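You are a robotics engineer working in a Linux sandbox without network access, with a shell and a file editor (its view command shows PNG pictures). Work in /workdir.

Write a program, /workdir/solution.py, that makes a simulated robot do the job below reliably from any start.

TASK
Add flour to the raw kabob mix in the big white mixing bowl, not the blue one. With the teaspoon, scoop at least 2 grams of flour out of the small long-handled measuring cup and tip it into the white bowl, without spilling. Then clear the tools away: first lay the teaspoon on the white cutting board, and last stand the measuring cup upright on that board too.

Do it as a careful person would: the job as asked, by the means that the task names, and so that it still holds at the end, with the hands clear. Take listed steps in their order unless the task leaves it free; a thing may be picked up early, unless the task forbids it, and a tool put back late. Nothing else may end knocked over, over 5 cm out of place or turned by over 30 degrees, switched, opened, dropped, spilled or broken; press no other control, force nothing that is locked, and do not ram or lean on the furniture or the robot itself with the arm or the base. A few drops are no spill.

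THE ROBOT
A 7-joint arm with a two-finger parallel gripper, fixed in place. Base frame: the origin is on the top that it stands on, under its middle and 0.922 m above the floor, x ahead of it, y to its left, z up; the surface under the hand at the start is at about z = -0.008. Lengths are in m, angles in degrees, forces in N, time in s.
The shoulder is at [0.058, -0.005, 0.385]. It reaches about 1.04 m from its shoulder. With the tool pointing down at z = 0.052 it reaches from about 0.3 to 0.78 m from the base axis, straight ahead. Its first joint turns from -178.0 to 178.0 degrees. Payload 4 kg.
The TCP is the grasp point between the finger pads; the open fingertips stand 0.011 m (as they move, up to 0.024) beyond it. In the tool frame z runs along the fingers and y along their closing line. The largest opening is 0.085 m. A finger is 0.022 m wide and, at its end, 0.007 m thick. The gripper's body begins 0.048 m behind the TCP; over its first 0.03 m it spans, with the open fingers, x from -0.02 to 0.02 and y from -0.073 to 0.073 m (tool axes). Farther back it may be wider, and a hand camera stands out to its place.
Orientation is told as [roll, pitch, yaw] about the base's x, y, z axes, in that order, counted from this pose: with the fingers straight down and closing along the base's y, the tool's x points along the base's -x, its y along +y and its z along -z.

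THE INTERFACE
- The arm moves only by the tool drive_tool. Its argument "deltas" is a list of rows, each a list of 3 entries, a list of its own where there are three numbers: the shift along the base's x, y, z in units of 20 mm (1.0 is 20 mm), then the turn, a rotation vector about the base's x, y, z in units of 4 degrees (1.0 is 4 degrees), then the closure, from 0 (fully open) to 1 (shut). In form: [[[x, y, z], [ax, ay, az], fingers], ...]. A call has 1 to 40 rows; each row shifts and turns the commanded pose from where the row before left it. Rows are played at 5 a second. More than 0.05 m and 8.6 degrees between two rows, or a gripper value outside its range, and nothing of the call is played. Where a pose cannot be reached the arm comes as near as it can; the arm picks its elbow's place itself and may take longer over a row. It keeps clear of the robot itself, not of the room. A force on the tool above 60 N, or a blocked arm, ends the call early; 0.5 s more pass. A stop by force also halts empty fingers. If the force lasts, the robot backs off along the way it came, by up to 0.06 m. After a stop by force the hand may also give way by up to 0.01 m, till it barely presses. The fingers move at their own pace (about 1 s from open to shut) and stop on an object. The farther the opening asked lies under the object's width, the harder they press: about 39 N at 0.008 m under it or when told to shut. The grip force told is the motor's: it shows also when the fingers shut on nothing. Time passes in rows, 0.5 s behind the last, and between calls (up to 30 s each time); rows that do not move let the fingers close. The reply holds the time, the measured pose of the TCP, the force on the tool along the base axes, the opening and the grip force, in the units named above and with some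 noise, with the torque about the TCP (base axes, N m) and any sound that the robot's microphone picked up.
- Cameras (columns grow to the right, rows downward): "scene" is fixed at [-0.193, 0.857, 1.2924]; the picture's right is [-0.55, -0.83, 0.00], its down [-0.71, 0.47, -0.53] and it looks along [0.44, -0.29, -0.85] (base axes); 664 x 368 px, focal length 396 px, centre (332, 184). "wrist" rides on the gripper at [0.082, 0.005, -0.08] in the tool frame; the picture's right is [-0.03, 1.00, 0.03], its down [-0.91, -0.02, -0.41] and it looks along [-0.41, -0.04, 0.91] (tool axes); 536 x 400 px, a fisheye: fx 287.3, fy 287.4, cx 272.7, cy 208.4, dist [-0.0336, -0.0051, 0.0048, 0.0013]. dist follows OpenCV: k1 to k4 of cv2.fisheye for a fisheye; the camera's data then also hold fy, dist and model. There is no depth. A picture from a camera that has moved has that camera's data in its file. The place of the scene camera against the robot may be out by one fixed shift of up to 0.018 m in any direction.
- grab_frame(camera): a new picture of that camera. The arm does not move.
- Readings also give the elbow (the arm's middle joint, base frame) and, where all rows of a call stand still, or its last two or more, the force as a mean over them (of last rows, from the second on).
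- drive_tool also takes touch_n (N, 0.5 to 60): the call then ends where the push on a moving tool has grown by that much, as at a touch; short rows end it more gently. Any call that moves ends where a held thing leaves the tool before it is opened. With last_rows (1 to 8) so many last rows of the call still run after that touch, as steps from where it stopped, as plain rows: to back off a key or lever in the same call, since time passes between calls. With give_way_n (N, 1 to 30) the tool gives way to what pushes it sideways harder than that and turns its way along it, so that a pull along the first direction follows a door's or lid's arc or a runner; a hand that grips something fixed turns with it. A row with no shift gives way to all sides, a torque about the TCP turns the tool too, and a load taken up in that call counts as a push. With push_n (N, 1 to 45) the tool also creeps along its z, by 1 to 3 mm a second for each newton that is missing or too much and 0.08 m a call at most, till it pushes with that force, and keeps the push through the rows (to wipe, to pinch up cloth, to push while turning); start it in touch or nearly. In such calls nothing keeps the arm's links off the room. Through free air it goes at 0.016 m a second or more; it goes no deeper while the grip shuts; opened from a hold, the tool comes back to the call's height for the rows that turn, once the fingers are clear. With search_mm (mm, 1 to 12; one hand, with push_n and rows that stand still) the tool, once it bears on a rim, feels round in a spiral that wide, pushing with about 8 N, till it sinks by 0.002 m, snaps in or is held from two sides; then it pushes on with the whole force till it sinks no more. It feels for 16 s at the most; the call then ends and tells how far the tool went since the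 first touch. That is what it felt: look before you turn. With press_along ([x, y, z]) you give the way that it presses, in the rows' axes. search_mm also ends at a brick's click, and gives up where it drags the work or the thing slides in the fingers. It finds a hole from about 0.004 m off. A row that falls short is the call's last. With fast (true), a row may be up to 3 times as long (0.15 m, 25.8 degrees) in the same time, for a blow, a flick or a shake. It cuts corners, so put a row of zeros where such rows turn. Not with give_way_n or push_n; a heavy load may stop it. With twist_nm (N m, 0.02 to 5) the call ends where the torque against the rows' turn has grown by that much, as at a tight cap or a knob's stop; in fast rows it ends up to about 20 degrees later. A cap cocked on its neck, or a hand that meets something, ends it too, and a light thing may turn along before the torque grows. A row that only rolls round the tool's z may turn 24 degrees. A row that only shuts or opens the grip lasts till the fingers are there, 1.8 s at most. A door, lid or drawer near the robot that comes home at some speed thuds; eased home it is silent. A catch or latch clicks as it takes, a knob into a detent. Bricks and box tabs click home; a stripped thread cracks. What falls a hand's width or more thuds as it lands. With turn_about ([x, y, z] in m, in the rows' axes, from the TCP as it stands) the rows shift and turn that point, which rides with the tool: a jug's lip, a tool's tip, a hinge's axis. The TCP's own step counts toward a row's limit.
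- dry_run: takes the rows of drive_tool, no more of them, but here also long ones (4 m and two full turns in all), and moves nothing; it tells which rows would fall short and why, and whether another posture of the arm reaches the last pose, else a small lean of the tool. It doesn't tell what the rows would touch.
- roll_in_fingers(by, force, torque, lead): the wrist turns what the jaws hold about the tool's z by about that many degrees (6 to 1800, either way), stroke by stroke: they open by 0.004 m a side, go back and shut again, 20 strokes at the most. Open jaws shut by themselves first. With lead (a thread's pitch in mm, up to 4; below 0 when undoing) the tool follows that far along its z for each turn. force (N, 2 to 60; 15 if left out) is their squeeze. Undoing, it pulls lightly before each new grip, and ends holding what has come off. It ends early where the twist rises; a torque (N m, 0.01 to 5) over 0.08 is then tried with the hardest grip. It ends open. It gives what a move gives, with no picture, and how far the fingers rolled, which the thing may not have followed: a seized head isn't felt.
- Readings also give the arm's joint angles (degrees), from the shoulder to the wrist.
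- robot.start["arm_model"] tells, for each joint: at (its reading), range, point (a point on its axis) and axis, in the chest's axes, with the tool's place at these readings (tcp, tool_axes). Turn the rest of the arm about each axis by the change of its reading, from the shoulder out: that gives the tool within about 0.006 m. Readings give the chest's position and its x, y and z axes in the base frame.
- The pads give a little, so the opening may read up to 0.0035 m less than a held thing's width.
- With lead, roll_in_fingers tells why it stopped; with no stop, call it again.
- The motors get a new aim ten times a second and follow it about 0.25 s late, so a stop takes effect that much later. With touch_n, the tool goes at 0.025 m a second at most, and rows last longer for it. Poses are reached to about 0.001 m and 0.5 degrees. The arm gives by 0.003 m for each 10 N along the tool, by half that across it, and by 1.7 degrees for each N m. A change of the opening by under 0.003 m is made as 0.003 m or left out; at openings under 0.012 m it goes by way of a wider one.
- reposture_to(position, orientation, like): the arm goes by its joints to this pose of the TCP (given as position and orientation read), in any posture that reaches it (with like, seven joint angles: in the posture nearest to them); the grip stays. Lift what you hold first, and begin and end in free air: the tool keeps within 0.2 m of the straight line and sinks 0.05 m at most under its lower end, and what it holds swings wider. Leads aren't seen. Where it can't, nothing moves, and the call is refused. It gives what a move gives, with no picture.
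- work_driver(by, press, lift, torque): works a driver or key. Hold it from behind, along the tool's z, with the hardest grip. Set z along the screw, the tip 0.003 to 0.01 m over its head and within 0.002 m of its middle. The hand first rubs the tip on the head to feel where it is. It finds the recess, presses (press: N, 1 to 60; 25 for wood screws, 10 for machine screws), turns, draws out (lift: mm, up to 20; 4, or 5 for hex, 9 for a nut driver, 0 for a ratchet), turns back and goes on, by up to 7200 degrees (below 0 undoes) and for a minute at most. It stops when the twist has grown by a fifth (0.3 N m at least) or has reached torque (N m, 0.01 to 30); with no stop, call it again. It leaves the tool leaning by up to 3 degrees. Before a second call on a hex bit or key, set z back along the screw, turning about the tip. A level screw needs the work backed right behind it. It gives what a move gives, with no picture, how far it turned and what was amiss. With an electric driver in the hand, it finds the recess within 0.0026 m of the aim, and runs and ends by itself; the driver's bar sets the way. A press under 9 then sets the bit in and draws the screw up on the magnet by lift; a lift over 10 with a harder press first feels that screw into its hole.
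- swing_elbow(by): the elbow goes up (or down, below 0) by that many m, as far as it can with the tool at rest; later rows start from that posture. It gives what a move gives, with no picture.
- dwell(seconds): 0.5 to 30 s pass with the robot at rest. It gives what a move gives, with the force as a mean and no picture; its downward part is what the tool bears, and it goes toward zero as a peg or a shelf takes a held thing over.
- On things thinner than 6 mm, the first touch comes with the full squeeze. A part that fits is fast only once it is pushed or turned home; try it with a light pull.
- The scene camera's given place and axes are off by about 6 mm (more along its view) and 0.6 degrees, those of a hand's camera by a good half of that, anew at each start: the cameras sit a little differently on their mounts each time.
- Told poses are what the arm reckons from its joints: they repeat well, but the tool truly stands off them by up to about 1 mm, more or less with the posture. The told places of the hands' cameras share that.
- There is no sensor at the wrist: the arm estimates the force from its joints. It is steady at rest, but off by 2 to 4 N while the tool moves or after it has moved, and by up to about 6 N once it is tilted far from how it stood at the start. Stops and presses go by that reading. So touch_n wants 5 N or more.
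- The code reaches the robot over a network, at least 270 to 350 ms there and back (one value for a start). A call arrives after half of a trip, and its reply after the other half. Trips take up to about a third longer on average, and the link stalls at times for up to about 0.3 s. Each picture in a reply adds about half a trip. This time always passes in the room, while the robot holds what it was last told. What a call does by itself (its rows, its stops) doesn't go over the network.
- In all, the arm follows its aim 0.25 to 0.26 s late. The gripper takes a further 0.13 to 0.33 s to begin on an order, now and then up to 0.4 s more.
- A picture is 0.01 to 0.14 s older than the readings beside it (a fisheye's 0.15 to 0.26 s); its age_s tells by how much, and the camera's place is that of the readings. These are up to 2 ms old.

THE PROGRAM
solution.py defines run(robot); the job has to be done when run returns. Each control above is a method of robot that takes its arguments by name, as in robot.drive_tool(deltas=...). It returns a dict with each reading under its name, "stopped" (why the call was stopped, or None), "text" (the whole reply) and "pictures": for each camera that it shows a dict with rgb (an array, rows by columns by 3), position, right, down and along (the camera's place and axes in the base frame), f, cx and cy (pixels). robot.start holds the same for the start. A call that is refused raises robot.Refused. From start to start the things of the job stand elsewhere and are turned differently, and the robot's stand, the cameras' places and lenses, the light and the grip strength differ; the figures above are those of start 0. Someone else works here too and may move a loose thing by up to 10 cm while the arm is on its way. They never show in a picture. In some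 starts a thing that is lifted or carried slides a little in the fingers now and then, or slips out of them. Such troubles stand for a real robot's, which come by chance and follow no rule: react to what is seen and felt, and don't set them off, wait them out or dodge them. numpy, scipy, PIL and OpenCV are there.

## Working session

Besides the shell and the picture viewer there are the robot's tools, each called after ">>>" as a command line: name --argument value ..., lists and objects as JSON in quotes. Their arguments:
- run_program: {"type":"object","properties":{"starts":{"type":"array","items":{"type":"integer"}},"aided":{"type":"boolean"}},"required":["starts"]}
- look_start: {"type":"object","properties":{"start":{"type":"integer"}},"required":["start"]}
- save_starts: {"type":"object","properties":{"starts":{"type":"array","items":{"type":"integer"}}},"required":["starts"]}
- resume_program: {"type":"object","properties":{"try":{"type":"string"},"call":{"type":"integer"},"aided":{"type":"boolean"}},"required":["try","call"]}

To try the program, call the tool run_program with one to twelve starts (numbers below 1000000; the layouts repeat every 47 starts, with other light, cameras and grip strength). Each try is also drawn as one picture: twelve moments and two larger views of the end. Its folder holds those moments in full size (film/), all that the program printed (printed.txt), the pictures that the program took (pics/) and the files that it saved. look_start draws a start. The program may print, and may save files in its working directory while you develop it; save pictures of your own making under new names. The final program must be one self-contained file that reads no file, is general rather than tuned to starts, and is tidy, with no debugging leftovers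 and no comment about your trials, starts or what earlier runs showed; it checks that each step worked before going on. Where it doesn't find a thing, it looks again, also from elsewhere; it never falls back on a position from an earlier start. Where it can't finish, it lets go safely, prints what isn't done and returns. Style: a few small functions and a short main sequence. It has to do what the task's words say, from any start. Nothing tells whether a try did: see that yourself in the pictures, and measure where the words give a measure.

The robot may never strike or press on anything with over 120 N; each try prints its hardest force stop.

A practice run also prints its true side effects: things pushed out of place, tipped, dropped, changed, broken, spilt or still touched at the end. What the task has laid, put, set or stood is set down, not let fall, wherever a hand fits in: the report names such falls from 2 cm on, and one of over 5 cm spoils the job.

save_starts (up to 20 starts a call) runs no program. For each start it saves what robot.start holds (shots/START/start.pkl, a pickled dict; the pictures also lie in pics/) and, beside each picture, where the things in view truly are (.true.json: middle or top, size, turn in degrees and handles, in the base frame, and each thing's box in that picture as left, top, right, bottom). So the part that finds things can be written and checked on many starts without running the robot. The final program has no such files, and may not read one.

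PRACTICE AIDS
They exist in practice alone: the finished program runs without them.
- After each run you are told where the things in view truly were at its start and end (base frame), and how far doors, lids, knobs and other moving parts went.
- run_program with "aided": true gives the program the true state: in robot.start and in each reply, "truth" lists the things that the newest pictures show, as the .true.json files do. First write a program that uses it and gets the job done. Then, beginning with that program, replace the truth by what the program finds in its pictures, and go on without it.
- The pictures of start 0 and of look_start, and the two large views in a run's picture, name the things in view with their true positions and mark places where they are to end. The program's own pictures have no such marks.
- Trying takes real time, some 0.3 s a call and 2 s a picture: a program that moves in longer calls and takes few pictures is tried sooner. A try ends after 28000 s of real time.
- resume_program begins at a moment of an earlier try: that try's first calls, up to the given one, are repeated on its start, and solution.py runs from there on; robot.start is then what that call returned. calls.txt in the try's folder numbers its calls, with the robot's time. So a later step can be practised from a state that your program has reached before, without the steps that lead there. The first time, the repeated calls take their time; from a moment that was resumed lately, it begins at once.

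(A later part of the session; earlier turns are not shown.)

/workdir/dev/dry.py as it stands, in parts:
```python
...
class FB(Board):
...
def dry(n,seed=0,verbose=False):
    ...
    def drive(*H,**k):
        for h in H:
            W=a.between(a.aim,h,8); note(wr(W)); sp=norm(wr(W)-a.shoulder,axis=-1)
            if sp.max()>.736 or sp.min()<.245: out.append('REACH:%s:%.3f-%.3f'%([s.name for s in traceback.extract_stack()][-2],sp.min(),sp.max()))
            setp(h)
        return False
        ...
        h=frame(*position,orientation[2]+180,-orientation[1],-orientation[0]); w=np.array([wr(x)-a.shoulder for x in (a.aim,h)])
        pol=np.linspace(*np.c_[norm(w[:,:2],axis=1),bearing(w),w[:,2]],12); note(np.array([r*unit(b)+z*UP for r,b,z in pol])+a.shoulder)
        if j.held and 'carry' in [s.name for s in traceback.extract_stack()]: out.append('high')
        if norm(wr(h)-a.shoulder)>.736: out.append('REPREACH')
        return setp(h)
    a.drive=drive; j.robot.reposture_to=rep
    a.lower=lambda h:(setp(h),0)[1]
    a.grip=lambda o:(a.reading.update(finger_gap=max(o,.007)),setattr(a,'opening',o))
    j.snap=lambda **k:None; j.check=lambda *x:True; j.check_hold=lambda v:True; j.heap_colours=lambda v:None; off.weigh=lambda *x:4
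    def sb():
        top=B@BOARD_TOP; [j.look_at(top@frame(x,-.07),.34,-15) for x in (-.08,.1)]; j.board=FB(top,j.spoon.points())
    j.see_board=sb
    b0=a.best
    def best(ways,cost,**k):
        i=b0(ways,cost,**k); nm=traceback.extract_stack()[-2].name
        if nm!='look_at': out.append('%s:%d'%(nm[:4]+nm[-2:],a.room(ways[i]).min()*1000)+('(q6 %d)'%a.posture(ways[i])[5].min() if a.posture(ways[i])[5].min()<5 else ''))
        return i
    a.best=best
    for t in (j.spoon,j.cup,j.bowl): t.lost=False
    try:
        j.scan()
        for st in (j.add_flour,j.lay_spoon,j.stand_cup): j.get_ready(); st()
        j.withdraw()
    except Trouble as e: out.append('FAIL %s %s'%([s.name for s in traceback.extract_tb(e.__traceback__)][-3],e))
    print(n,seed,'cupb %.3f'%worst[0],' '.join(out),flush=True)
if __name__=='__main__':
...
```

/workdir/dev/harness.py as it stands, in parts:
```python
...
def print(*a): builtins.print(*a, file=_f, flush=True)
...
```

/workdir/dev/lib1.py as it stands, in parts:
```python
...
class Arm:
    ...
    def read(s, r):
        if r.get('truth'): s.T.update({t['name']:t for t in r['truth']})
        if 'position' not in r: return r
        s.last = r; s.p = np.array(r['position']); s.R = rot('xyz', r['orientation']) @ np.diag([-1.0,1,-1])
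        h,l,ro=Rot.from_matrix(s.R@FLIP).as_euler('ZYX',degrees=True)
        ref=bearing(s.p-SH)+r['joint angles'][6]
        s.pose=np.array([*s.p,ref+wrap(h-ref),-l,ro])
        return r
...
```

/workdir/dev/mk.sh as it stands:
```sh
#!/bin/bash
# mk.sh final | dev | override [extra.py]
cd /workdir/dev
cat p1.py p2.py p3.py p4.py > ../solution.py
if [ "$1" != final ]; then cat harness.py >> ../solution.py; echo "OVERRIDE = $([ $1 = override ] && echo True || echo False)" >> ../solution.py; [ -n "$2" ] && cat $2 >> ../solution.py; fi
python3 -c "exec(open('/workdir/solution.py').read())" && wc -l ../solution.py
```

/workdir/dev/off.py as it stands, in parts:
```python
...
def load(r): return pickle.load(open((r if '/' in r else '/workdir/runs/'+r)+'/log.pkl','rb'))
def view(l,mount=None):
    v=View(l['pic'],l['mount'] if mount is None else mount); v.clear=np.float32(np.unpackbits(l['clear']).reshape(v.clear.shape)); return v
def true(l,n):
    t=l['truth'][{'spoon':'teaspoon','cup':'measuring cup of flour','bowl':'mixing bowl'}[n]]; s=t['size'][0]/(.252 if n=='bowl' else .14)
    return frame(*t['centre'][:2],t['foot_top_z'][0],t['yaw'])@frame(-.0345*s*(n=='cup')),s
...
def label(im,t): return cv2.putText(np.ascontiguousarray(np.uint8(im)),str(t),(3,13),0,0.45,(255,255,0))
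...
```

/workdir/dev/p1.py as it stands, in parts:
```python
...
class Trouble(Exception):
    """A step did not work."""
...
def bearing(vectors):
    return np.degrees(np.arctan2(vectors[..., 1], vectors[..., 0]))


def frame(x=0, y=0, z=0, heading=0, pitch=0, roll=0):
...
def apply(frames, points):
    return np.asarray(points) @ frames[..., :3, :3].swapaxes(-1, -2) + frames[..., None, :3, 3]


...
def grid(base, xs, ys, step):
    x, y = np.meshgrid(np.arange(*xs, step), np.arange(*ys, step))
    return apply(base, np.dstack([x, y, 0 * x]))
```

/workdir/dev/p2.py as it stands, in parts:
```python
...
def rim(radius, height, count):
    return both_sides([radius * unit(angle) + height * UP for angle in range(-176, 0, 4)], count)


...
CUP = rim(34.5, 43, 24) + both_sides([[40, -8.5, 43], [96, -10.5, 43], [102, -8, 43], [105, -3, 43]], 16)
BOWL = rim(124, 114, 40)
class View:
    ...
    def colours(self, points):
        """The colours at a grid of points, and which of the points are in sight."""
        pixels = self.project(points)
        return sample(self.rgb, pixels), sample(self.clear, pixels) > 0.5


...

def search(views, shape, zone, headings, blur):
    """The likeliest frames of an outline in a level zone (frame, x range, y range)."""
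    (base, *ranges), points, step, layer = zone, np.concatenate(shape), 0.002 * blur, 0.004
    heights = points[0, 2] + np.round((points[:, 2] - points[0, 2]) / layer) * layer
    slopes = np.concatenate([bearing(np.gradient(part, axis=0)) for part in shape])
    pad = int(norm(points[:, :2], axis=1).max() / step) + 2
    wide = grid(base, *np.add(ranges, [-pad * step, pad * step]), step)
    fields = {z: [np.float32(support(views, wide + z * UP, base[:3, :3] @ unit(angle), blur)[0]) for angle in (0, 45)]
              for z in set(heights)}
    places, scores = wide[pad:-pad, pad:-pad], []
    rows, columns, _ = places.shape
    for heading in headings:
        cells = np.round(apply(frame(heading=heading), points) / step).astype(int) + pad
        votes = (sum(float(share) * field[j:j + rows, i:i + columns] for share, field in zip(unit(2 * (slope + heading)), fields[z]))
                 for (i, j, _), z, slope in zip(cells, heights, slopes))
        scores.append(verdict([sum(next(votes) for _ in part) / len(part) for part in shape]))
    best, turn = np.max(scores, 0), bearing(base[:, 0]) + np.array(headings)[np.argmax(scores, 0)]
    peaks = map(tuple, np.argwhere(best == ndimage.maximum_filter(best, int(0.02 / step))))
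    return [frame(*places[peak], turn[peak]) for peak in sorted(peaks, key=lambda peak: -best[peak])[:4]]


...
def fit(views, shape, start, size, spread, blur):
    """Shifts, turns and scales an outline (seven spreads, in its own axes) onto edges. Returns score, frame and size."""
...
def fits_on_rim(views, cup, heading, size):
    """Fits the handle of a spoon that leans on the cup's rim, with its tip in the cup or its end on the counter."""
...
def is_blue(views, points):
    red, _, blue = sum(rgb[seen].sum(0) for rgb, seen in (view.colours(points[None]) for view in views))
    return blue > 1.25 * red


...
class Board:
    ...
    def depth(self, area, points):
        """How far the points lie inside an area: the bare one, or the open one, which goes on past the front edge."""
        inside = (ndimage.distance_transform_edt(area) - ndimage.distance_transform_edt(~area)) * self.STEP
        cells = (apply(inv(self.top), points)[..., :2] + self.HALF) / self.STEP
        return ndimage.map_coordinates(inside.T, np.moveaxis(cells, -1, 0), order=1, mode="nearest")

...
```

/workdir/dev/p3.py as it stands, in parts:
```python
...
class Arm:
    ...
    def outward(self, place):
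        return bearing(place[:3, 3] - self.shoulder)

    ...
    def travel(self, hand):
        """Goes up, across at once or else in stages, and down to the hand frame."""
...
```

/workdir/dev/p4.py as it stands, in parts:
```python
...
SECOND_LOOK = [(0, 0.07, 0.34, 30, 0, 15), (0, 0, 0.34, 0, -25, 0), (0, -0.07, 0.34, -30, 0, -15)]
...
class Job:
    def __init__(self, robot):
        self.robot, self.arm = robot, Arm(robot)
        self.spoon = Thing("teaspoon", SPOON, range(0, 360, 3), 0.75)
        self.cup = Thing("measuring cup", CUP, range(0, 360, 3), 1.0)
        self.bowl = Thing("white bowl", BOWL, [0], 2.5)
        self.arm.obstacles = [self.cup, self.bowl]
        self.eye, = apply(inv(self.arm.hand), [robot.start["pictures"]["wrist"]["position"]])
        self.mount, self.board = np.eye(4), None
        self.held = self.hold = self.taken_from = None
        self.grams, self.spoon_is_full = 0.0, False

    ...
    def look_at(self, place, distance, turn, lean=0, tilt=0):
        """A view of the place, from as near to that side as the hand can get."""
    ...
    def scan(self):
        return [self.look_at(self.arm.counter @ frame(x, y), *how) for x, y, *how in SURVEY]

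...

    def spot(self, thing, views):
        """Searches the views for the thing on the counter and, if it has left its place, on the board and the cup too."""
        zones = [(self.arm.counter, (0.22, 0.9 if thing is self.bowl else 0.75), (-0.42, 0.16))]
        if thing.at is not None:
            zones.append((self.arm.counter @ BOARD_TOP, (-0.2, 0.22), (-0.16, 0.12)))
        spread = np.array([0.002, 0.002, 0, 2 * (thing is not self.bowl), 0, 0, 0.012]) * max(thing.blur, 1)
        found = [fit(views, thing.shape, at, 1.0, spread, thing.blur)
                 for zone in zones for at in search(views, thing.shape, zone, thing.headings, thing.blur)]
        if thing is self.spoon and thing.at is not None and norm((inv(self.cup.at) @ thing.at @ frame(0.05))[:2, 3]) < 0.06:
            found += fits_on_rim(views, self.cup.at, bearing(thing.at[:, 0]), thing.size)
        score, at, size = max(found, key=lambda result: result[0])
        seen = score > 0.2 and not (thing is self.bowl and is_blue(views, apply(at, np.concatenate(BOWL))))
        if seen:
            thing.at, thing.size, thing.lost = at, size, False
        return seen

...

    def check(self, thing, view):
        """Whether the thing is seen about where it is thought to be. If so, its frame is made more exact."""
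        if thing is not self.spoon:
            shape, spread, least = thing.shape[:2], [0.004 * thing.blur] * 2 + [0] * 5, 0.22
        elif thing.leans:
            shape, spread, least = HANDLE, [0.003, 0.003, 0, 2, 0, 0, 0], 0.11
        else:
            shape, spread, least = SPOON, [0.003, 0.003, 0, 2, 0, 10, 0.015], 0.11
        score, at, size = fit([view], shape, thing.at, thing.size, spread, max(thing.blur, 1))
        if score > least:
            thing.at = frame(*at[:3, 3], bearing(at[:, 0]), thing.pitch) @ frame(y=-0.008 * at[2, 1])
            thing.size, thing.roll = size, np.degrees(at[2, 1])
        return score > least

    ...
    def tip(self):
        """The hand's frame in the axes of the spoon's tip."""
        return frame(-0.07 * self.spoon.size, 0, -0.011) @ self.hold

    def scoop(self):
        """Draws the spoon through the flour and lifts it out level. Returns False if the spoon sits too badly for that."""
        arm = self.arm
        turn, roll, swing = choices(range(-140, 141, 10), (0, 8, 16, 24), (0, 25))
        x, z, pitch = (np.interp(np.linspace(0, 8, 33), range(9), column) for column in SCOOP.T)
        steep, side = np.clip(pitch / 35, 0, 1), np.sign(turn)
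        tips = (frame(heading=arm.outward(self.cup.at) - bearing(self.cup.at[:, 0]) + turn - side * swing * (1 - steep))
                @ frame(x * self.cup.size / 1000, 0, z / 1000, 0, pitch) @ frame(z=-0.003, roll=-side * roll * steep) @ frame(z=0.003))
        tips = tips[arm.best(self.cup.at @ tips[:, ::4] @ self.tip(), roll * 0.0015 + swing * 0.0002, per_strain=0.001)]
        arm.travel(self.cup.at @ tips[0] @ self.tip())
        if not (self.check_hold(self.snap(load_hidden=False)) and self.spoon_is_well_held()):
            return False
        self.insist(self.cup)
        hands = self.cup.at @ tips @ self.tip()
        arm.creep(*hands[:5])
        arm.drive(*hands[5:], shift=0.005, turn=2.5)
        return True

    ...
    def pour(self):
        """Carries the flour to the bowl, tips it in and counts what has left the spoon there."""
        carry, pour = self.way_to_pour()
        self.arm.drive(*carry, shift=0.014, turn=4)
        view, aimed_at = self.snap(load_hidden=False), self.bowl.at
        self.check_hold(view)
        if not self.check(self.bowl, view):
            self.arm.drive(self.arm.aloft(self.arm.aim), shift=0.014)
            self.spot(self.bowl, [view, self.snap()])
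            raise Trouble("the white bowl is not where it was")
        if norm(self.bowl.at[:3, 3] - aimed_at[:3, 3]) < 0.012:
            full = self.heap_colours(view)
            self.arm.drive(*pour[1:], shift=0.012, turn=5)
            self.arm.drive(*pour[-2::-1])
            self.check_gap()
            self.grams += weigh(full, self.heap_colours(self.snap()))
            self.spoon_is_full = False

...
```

```bash
cd /workdir/dev && cat > t16.py <<'E'
from off import *
rows=[]
for r in sys.argv[1:]:
    L=load(r); row=[]
    for i,l in enumerate(L):
        v=view(l)
        if l['tag'].endswith('scoop/insist'):
            c=l['est']['measuring cup'][0]; F=frame(*c[:3,3],bearing(l['hand'][:,0])-90)@frame(z=.025)
            row.append(label(v.colours(grid(F,(-.045,.0449),(-.045,.0449),.0005))[0][::-1],'%s %d'%(r[-2:],i)))
        if l['tag'].endswith('add_flour/pour') and not L[i-1]['tag'].endswith('add_flour/pour'):
            F=l['est']['teaspoon'][0]@frame(.045,0,.016,-90)
            row.append(label(v.colours(grid(F,(-.025,.0249),(-.045,.0449),.0005))[0][::-1],i))
    row=np.hstack(row); rows.append(np.pad(row,((0,0),(0,max(0,1600-row.shape[1])),(0,0)))[:,:1600])
cv2.imwrite('m.png',np.vstack(rows)[...,::-1])
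E
python3 t16.py 020_start10 020_start11 020_start6 018_start3 018_start9 018_start15 018_start60; grep -e hold -e weigh -e 'best scoop' -e 'check meas' ../runs/020_start10/dbg.txt | cut -c1-140
```

```text
    best scoop room 26 [[-32.0, 55.0, -71.0], [31.0, 85.0, -131.0]]
    hold [0.38] [-0.5  0.5  0.6] [ 0.1 -0.2 -0. ] [-0.9  0.5 -0.5] -0.4
    check measuring cup True [0.58] ([0.9, 1.3, 0.8], -0.5, -0.001) 0
    best scoop room 26 [[-33.0, 53.0, -68.0], [32.0, 83.0, -130.0]]
    hold [0.37] [-0.6  0.3 -0. ] [ 0.9 -0.3  1. ] [-1.1  0.1 -0.9] -0.3
    check measuring cup True [0.53] ([-0.0, 0.6, 0.8], -0.5, -0.001) 0
    hold [0.43] [-3.   0.1 -0.7] [0.6 2.8 1.6] [-4.  -0.2 -1.5] -1.9
    weigh 1.83
    best scoop room 26 [[-37.0, 53.0, -66.0], [30.0, 78.0, -133.0]]
    hold [0.31] [ 0.2 -0.  -0.5] [0.7 1.9 1.3] [-0.2 -0.4 -1.4] 2.0
    check measuring cup True [0.6] ([0.9, 1.2, 0.8], -2.5, -0.001) 0
    hold [0.46] [-0.8  0.1 -0.3] [0.1 2.6 0.5] [-1.9  0.1 -0.9] 0.2
    weigh 0.73
    best scoop room 25 [[-36.0, 55.0, -67.0], [30.0, 80.0, -132.0]]
    hold [0.35] [-0.9 -0.1 -0.5] [ 0.   1.4 -0.1] [-1.5  0.1  0. ] -0.2
    check measuring cup True [0.58] ([1.2, 1.1, 0.8], -4.5, -0.001) 0
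    hold [0.48] [-0.7 -0.3 -0.7] [0.3 0.7 0.5] [-1.2 -0.  -1. ] 1.9
    weigh 0.38
    best scoop room 25 [[-34.0, 54.0, -69.0], [31.0, 82.0, -132.0]]
    hold [0.39] [-0.4 -0.3 -1. ] [1.  1.3 0.1] [-0.6 -1.  -1.4] -0.2
    check measuring cup True [0.56] ([0.8, 0.5, 0.8], -5.5, -0.001) 0
    hold [0.51] [-1.  -0.2 -1.2] [0.2 2.1 0.9] [-1.2 -0.4 -1.6] 1.1
    weigh 0.39
    best scoop room 25 [[-36.0, 54.0, -67.0], [30.0, 80.0, -132.0]]
    hold [0.27] [-1.3 -0.4 -1.4] [0.2 3.  0.9] [-1.9 -0.2 -1.3] 0.9
    check measuring cup True [0.51] ([0.5, 0.7, 0.8], -6.5, -0.001) 0
    hold [0.48] [-0.9 -0.  -1.5] [0.4 3.8 0.9] [-1.9 -0.5 -0.9] 0.4
    weigh 0.66
    check measuring cup True [0.54] ([0.9, 1.4, 0.8], -9.5, -0.001) 0
    check measuring cup True [0.38] ([0.5, -0.6, 0.8], -9.5, -0.001) 0
    check measuring cup True [0.53] ([-1.2, 1.0, -0.2], -9.0, -0.001) 0
```

View /workdir/dev/m.png

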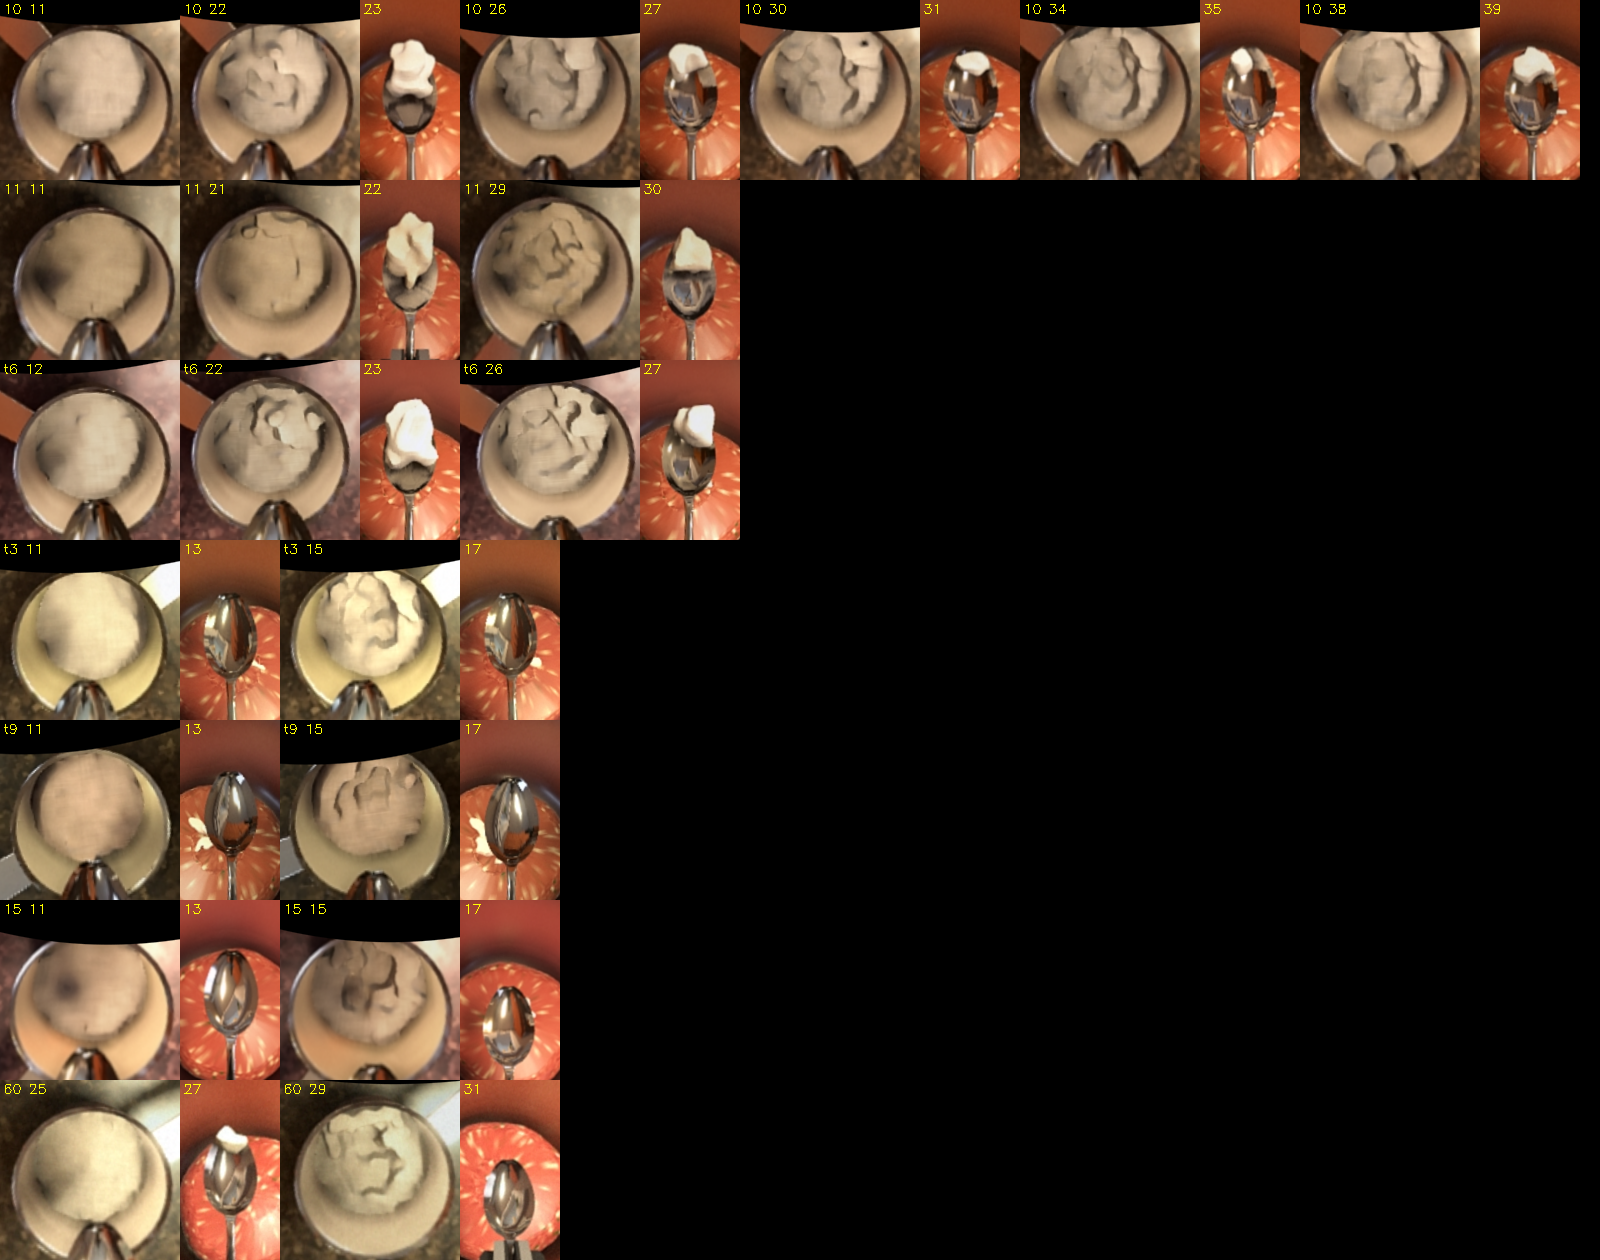

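```bash
cd /workdir/dev && export OMP_NUM_THREADS=1 && python3 - <<'E'
def sub(s,a,b):
    assert s.count(a)==1,(s.count(a),a); return s.replace(a,b)
s=open('p2.py').read()
s=sub(s,'''def search(views, shape, zone, headings, blur):
    """The likeliest frames of an outline in a level zone (frame, x range, y range)."""''','''def search(views, shape, zone, headings, blur):
    """Frames for an outline in a level zone (frame, x range, y range), the likeliest first."""''')
s=sub(s,'''    return [frame(*places[peak], turn[peak]) for peak in sorted(peaks, key=lambda peak: -best[peak])[:4]]''','''    return frame(*places[peaks].T, turn[peaks])[np.argsort(-best[peaks])]''')
s=sub(s,'''    peaks = map(tuple, np.argwhere(best == ndimage.maximum_filter(best, int(0.02 / step))))''','''    peaks = best == ndimage.maximum_filter(best, int(0.02 / step))''')
open('p2.py','w').write(s)
s=open('p4.py').read()
a=s.index('    def spot(self'); b=s.index('    def check(self')
s=s[:a]+'''    def candidates(self, thing, views, within):
        """Likely frames on the counter and, for a thing that has left its place, on bare board, within that distance."""
        zone = self.arm.counter, (0.22, 0.9 if thing is self.bowl else 0.75), (-0.42, 0.16)
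        frames = search(views, thing.shape, zone, thing.headings, thing.blur)
        if thing.at is None:
            return frames[:4]
        groups = [frames]
        if self.board:
            frames = search(views, thing.shape, (self.board.top, (-0.2, 0.2), (-0.16, 0.12)), thing.headings, thing.blur)
            groups.append(frames[self.board.depth(self.board.bare, frames[:, :3, 3]) > 0.006])
        return [at for frames in groups for at in frames[norm(frames[:, :2, 3] - thing.at[:2, 3], axis=1) < within][:4]]

    def spot(self, thing, views, within=np.inf):
        """Whether the views show the thing anywhere, and a spoon that was lost over the cup also on its rim."""
        spread = np.array([0.002, 0.002, 0, 2 * (thing is not self.bowl), 0, 0, 0.012]) * max(thing.blur, 1)
        found = [fit(views, thing.shape, at, 1.0, spread, thing.blur) for at in self.candidates(thing, views, within)]
        if thing is self.spoon and self.hold is not None and norm((inv(self.cup.at) @ thing.at @ frame(0.05))[:2, 3]) < 0.06:
            found += fits_on_rim(views, self.cup.at, bearing(thing.at[:, 0]), thing.size)
        for score, at, size in sorted(found, key=lambda result: -result[0]):
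            if score > 0.2 and not (thing is self.bowl and is_blue(views, apply(at, np.concatenate(BOWL)))):
                thing.at, thing.size, thing.lost = at, size, False
                return True
        return False

    def seek(self, thing):
        """Looks for the thing from three sides of its last place, and then all over the counter."""
        thing.lost = True
        if thing.at is not None:
            last = frame(*thing.at[:2, 3], self.arm.counter[2, 3], self.arm.outward(thing.at))
            self.spot(thing, [self.look_at(last @ frame(x, y), *how) for x, y, *how in SECOND_LOOK], within=0.15)
        if thing.lost and not self.spot(thing, self.scan()):
            raise Trouble(f"the {thing.name} is not to be seen")

'''+s[b:]
s=sub(s,'''        if thing is not self.spoon:
            shape, spread, least = thing.shape[:2], [0.004 * thing.blur] * 2 + [0] * 5, 0.22
''','''        if thing is self.bowl:
            shape, spread, least = BOWL, [0.01, 0.01, 0, 0, 0, 0, 0], 0.22
        elif thing is self.cup:
            shape, spread, least = [np.concatenate(CUP[side::2]) for side in (0, 1)], [0.004, 0.004, 0, 3, 0, 0, 0], 0.22
''')
s=sub(s,'''        tips = tips[arm.best(self.cup.at @ tips[:, ::4] @ self.tip(), roll * 0.0015 + swing * 0.0002, per_strain=0.001)]
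        arm.travel(self.cup.at @ tips[0] @ self.tip())
''','''        worn = sum(np.maximum(1 - abs(turn - furrow) / 50, 0) for furrow in self.furrows)
        best = arm.best(frame(*self.cup.at[:3, 3]) @ tips[:, ::4] @ self.tip(), roll * 0.0015 + swing * 0.0002 + worn * 0.02, 0.001)
        arm.travel(frame(*self.cup.at[:3, 3]) @ tips[best, 0] @ self.tip())
''')
s=sub(s,"arm.outward(self.cup.at) - bearing(self.cup.at[:, 0]) + turn","arm.outward(self.cup.at) + turn")
s=sub(s,'''        hands = self.cup.at @ tips @ self.tip()
''','''        self.furrows.append(turn[best])
        hands = frame(*self.cup.at[:3, 3]) @ tips[best] @ self.tip()
''')
s=sub(s,"self.grams, self.spoon_is_full = 0.0, False","self.grams, self.spoon_is_full, self.furrows = 0.0, False, []")
s=sub(s,'''            self.arm.drive(*pour[-2::-1])
''','''            self.arm.drive(*[frame(z=0.015) @ pour[-1], pour[-1]] * 3, *pour[::-1])
''')
open('p4.py','w').write(s)
s=open('dry.py').read(); s=s.replace("off.weigh=lambda *x:4","off.weigh=lambda *x:float(sys.argv[3]) if len(sys.argv)>3 else 4").replace("' '.join(out),flush","' '.join(out),np.ravel(j.furrows),flush"); open('dry.py','w').write(s)
E
cat > t17.py <<'E'
from off import *
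from multiprocessing import Pool
def one(r):
    out=[]
    for i,l in enumerate(load(r)):
        t=l['tag']
        if t.endswith('scoop/insist') or t.startswith('stand_cup') or (t.endswith('stand_cup/put_down') and not l['held']):
            v=view(l); at,size=l['est']['measuring cup']; S=[np.concatenate(CUP[side::2]) for side in (0, 1)]
            a=fit([v],CUP[:2],at,size,[.004,.004,0,0,0,0,0],1); b=fit([v],S,at,size,[.004,.004,0,3,0,0,0],1); c=fit([v],S,at@frame(.03*np.cos(i),.03*np.sin(i)),size,[.004,.004,0,3,0,0,0],1)
            e=lambda F:((inv(true(l,'cup')[0])@F)[:2,3]*1000).round(1).tolist()+[round(float(bearing((inv(true(l,'cup')[0])@F)[:,0])))] if l['truth'] else ''
            out.append('%s %d %s old %.2f new %.2f off %.2f %s %s'%(r[-11:],i,t[-18:],a[0],b[0],c[0],e(a[1]),e(b[1])))
    return out
cv2.setNumThreads(1)
with Pool(2) as p: print('\n'.join(sum(p.map(one,sorted(glob.glob('/workdir/runs/020*')+glob.glob('/workdir/runs/014*')),1),[])))
E
python3 t17.py; python3 dry.py 'range(0,36,3)' '[0]' 1.2 | cut -c1-230
```

```text
014_start13 20 flour/scoop/insist old 0.61 new 0.53 off 0.14 [-1.3, -1.2, 0] [-1.7, -1.7, 0]
014_start13 24 flour/scoop/insist old 0.61 new 0.55 off 0.10 [-1.0, -1.3, 0] [-1.1, -1.8, 0]
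014_start13 30 flour/scoop/insist old 0.21 new 0.34 off 0.06 [0.8, -7.0, 0] [-0.8, -2.4, 1]
014_start13 37 p/reach_for/insist old 0.55 new 0.55 off 0.09 [-2.3, -1.5, 0] [-1.5, -1.6, 1]
014_start13 38 nd_cup/lift/insist old 0.41 new 0.51 off 0.17 [-3.2, -1.0, 0] [-1.4, -0.7, 1]
014_start13 40 stand_cup/put_down old 0.47 new 0.45 off 0.05 [-2.9, 0.4, 0] [-0.5, 2.0, 0]
014_start14 11 flour/scoop/insist old 0.60 new 0.49 off 0.08 [-0.2, 1.6, 0] [0.0, 1.0, 0]
014_start14 18 p/reach_for/insist old 0.49 new 0.45 off 0.09 [-0.8, -0.4, -2] [-0.4, -0.6, 0]
014_start14 19 nd_cup/lift/insist old 0.49 new 0.52 off 0.11 [-1.7, -1.4, -2] [-1.1, -0.7, 0]
014_start14 21 stand_cup/put_down old 0.42 new 0.33 off 0.07 [-2.6, 0.9, -3] [-3.5, -1.0, 0]
014_start18 11 flour/scoop/insist old 0.51 new 0.51 off 0.08 [0.6, -0.4, -1] [0.8, -0.5, 1]
014_start18 15 flour/scoop/insist old 0.56 new 0.52 off 0.06 [0.3, -0.3, -1] [0.4, 0.2, 0]
014_start18 22 p/reach_for/insist old 0.53 new 0.51 off 0.17 [2.0, -1.0, 0] [1.8, -1.1, 2]
014_start18 23 nd_cup/lift/insist old 0.40 new 0.28 off 0.07 [3.2, 0.3, 0] [3.2, 0.8, 2]
014_start18 25 stand_cup/put_down old 0.42 new 0.42 off 0.10 [1.5, -0.4, 1] [-0.6, -1.1, 0]
/014_start2 11 flour/scoop/insist old 0.52 new 0.41 off 0.09 [1.0, 2.1, 0] [2.4, 1.7, 0]
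/014_start2 19 flour/scoop/insist old 0.51 new 0.39 off 0.13 [1.5, 1.0, 2] [1.7, 1.0, 0]
/014_start2 26 p/reach_for/insist old 0.44 new 0.44 off 0.06 [-1.0, -0.0, 2] [-0.4, 0.3, 0]
/014_start2 27 nd_cup/lift/insist old 0.48 new 0.45 off 0.14 [-2.3, 1.5, 2] [-2.6, 0.9, -1]
/014_start2 29 stand_cup/put_down old 0.35 new 0.31 off 0.06 [-0.4, 1.5, 3] [-2.0, -0.3, 0]
014_start20 17 flour/scoop/insist old 0.58 new 0.55 off 0.09 [-0.1, -1.6, -1] [-0.3, -1.5, 0]
014_start20 31 p/reach_for/insist old 0.58 new 0.50 off 0.07 [-1.7, -1.4, -1] [-0.4, -1.8, 1]
014_start20 32 nd_cup/lift/insist old 0.53 new 0.58 off 0.11 [0.4, -1.0, -1] [0.4, -1.0, 0]
014_start20 34 stand_cup/put_down old 0.53 new 0.51 off 0.08 [-1.9, -0.6, 0] [-1.9, -0.6, 1]
014_start33 17 flour/scoop/insist old 0.59 new 0.47 off 0.11 [1.2, 0.8, 0] [1.4, 0.9, 0]
014_start33 21 flour/scoop/insist old 0.54 new 0.43 off 0.11 [1.7, 0.9, 0] [2.1, 1.0, 0]
014_start33 28 p/reach_for/insist old 0.49 new 0.47 off 0.16 [0.4, -1.0, -1] [0.4, -0.8, 1]
014_start33 29 nd_cup/lift/insist old 0.49 new 0.47 off 0.11 [-0.7, -1.4, -1] [0.1, 0.2, 0]
014_start33 31 stand_cup/put_down old 0.48 new 0.38 off 0.09 [-0.2, -2.3, 0] [0.5, -1.9, 1]
020_start10 11 flour/scoop/insist old 0.58 new 0.56 off 0.06 [0.9, 1.3, 0] [1.0, 1.0, -2]
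020_start10 22 flour/scoop/insist old 0.53 new 0.52 off 0.13 [-0.0, 0.6, 0] [0.2, 0.5, -2]
020_start10 26 flour/scoop/insist old 0.60 new 0.49 off 0.12 [0.9, 1.2, -2] [0.4, 1.5, -3]
020_start10 30 flour/scoop/insist old 0.58 new 0.49 off 0.05 [1.2, 1.1, -4] [1.0, 1.4, -1]
020_start10 34 flour/scoop/insist old 0.56 new 0.53 off 0.09 [0.8, 0.5, -5] [1.2, -0.1, -11]
020_start10 38 flour/scoop/insist old 0.51 new 0.46 off 0.15 [0.5, 0.7, -6] [0.9, -0.0, -10]
020_start10 45 p/reach_for/insist old 0.54 new 0.56 off 0.10 [0.9, 1.4, -9] [1.4, 0.6, -1]
020_start10 46 nd_cup/lift/insist old 0.38 new 0.51 off 0.12 [0.5, -0.6, -9] [0.6, 0.6, 0]
020_start10 48 stand_cup/put_down old 0.53 new 0.53 off 0.10 [-1.2, 1.0, -9] [-0.2, 1.4, -1]
020_start11 11 flour/scoop/insist old 0.61 new 0.49 off 0.19 [0.1, -0.2, 1] [0.1, -0.2, 1]
020_start11 21 flour/scoop/insist old 0.62 new 0.49 off 0.09 [0.3, -0.7, 2] [0.6, -0.7, 1]
020_start11 29 flour/scoop/insist old 0.57 new 0.43 off 0.13 [-0.2, 0.1, 3] [-0.6, -0.2, 1]
020_start11 36 p/reach_for/insist old 0.56 new 0.53 off 0.07 [-1.0, 0.7, 3] [-0.6, 0.4, 0]
020_start11 37 nd_cup/lift/insist old 0.40 new 0.50 off 0.18 [-3.2, -1.2, 3] [-1.5, 0.7, 0]
020_start11 39 stand_cup/put_down old 0.52 new 0.53 off 0.11 [-1.2, 2.1, 0] [-0.9, -0.5, 1]
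/020_start4 11 flour/scoop/insist old 0.59 new 0.44 off 0.06 [-0.4, 2.2, 0] [-2.2, 1.1, -1]
/020_start4 22 flour/scoop/insist old 0.46 new 0.45 off 0.15 [-0.4, 2.4, 0] [0.4, -0.2, 0]
/020_start4 29 p/reach_for/insist old 0.48 new 0.49 off 0.08 [-1.8, 0.9, 2] [-0.4, 1.1, -1]
/020_start4 30 nd_cup/lift/insist old 0.36 new 0.51 off 0.08 [0.2, -1.9, 2] [0.7, -0.4, 0]
/020_start4 32 stand_cup/put_down old 0.48 new 0.37 off 0.09 [-1.4, 2.2, 2] [-1.6, 1.9, -1]
/020_start5 16 flour/scoop/insist old 0.56 new 0.51 off 0.12 [-1.4, 1.6, 0] [-0.8, 1.4, -1]
/020_start6 12 flour/scoop/insist old 0.58 new 0.56 off 0.10 [1.7, 1.3, 0] [1.4, 1.4, -1]
/020_start6 22 flour/scoop/insist old 0.52 new 0.52 off 0.13 [1.6, 1.1, 1] [1.4, 1.6, -1]
/020_start6 26 flour/scoop/insist old 0.56 new 0.53 off 0.09 [1.0, 1.8, 1] [1.1, 1.6, -1]
/020_start6 33 p/reach_for/insist old 0.44 new 0.48 off 0.07 [1.0, -0.0, 1] [1.0, 0.2, 0]
/020_start6 34 nd_cup/lift/insist old 0.44 new 0.53 off 0.14 [-2.1, 1.5, 1] [-0.5, 0.3, 0]
/020_start6 36 stand_cup/put_down old 0.48 new 0.40 off 0.10 [-2.2, 2.1, 0] [-2.2, 2.2, -2]multiprocessing.pool.RemoteTraceback: 
"""
Traceback (most recent call last):
  File "/workdir/dev/dry.py", line 54, in dry
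    for st in (j.add_flour,j.lay_spoon,j.stand_cup): j.get_ready(); st()
                                                                    ~~^^
  File "<string>", line 830, in add_flour
  File "<string>", line 774, in scoop
TypeError: dry.<locals>.best() takes 2 positional arguments but 3 were given
"""

The above exception was the direct cause of the following exception:

Traceback (most recent call last):
  File "/workdir/dev/dry.py", line 61, in <module>
    with Pool(2) as p: p.starmap(dry,[(n,s) for s in eval(sys.argv[2]) for n in eval(sys.argv[1])],1)
                       ~~~~~~~~~^^^^^^^^^^^^^^^^^^^^^^^^^^^^^^^^^^^^^^^^^^^^^^^^^^^^^^^^^^^^^^^^^^^^^
TypeError: dry.<locals>.best() takes 2 positional arguments but 3 were given
```

```bash
cd /workdir/dev && export OMP_NUM_THREADS=1 && python3 - <<'E'
s=open('p4.py').read()
s=s.replace('''        worn = sum(np.maximum(1 - abs(turn - furrow) / 50, 0) for furrow in self.furrows)
        best = arm.best(frame(*self.cup.at[:3, 3]) @ tips[:, ::4] @ self.tip(), roll * 0.0015 + swing * 0.0002 + worn * 0.02, 0.001)
''','''        cost = roll * 0.0015 + swing * 0.0002 + sum(np.maximum(50 - abs(turn - furrow), 0) * 0.0004 for furrow in self.furrows)
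        best = arm.best(frame(*self.cup.at[:3, 3]) @ tips[:, ::4] @ self.tip(), cost, per_strain=0.001)
''')
open('p4.py','w').write(s)
E
python3 dry.py 'range(0,36,3)' '[0]' 1.2 | cut -c1-230; ./mk.sh dev
```

```text
0 0 cupb 0.083 takeon:17 scooop:26 way_ur:47 scooop:26 way_ur:47 scooop:26 way_ur:47 lay_on:29 planup:9 planup:34 [-80.  70. 110.]
3 0 cupb 0.083 takeon:17 scooop:26 way_ur:28 scooop:26 way_ur:30 scooop:26 way_ur:28 lay_on:29 planup:9 planup:28 [-110.   70.  -60.]
6 0 cupb 0.124 takeon:12(q6 -19) scooop:26 way_ur:37 scooop:26 way_ur:37 scooop:26 way_ur:25 lay_on:29 planup:9 planup:32 [-100.  -50.   50.]
9 0 cupb 0.119 takeon:6 scooop:19 way_ur:25 scooop:26 way_ur:24 scooop:24 way_ur:24 lay_on:29 planup:9 planup:34 [  80. -100.  -60.]
12 0 cupb 0.128 takeon:17 scooop:26 way_ur:42 scooop:26 way_ur:44 scooop:24 way_ur:28 lay_on:29 planup:9 planup:33 [-100.  -50.   50.]
15 0 cupb 0.131 takeon:19 turnon:17 takeon:17 scooop:20 way_ur:30 scooop:17 way_ur:22 scooop:26 way_ur:30 lay_on:29 planup:9 planup:25 [ -80. -120.  -70.]
18 0 cupb 0.210 takeon:17 scooop:26 way_ur:37 scooop:26 way_ur:26 scooop:26 way_ur:26 lay_on:29 planup:5 planup:10 [-50.  50. 100.]
21 0 cupb 0.094 takeon:19 turnon:17 takeon:17 scooop:26 way_ur:24 scooop:26 way_ur:18 scooop:24 way_ur:24 lay_on:29 planup:9 planup:31 [-100.   70.  -70.]
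27 0 cupb 0.035 takeon:14 FAIL scoop the hand has no room []
24 0 cupb 0.107 takeon:19 turnon:17 takeon:17 scooop:26 way_ur:25 scooop:18 way_ur:7 scooop:18 way_ur:25 lay_on:29 planup:9 planup:34 [-100.   80.  -80.]
30 0 cupb 0.178 takeon:19 turnon:17 takeon:17 scooop:26 way_ur:23 scooop:16 way_ur:37 scooop:17 way_ur:23 lay_on:29 planup:7 planup:11 [-100.   80.  -80.]
33 0 cupb 0.110 takeon:17(q6 -12) scooop:15 way_ur:30 scooop:24 way_ur:41 scooop:1 way_ur:25 lay_on:29 planup:5 planup:33 [-90. -70.  70.]
989 ../solution.py
```

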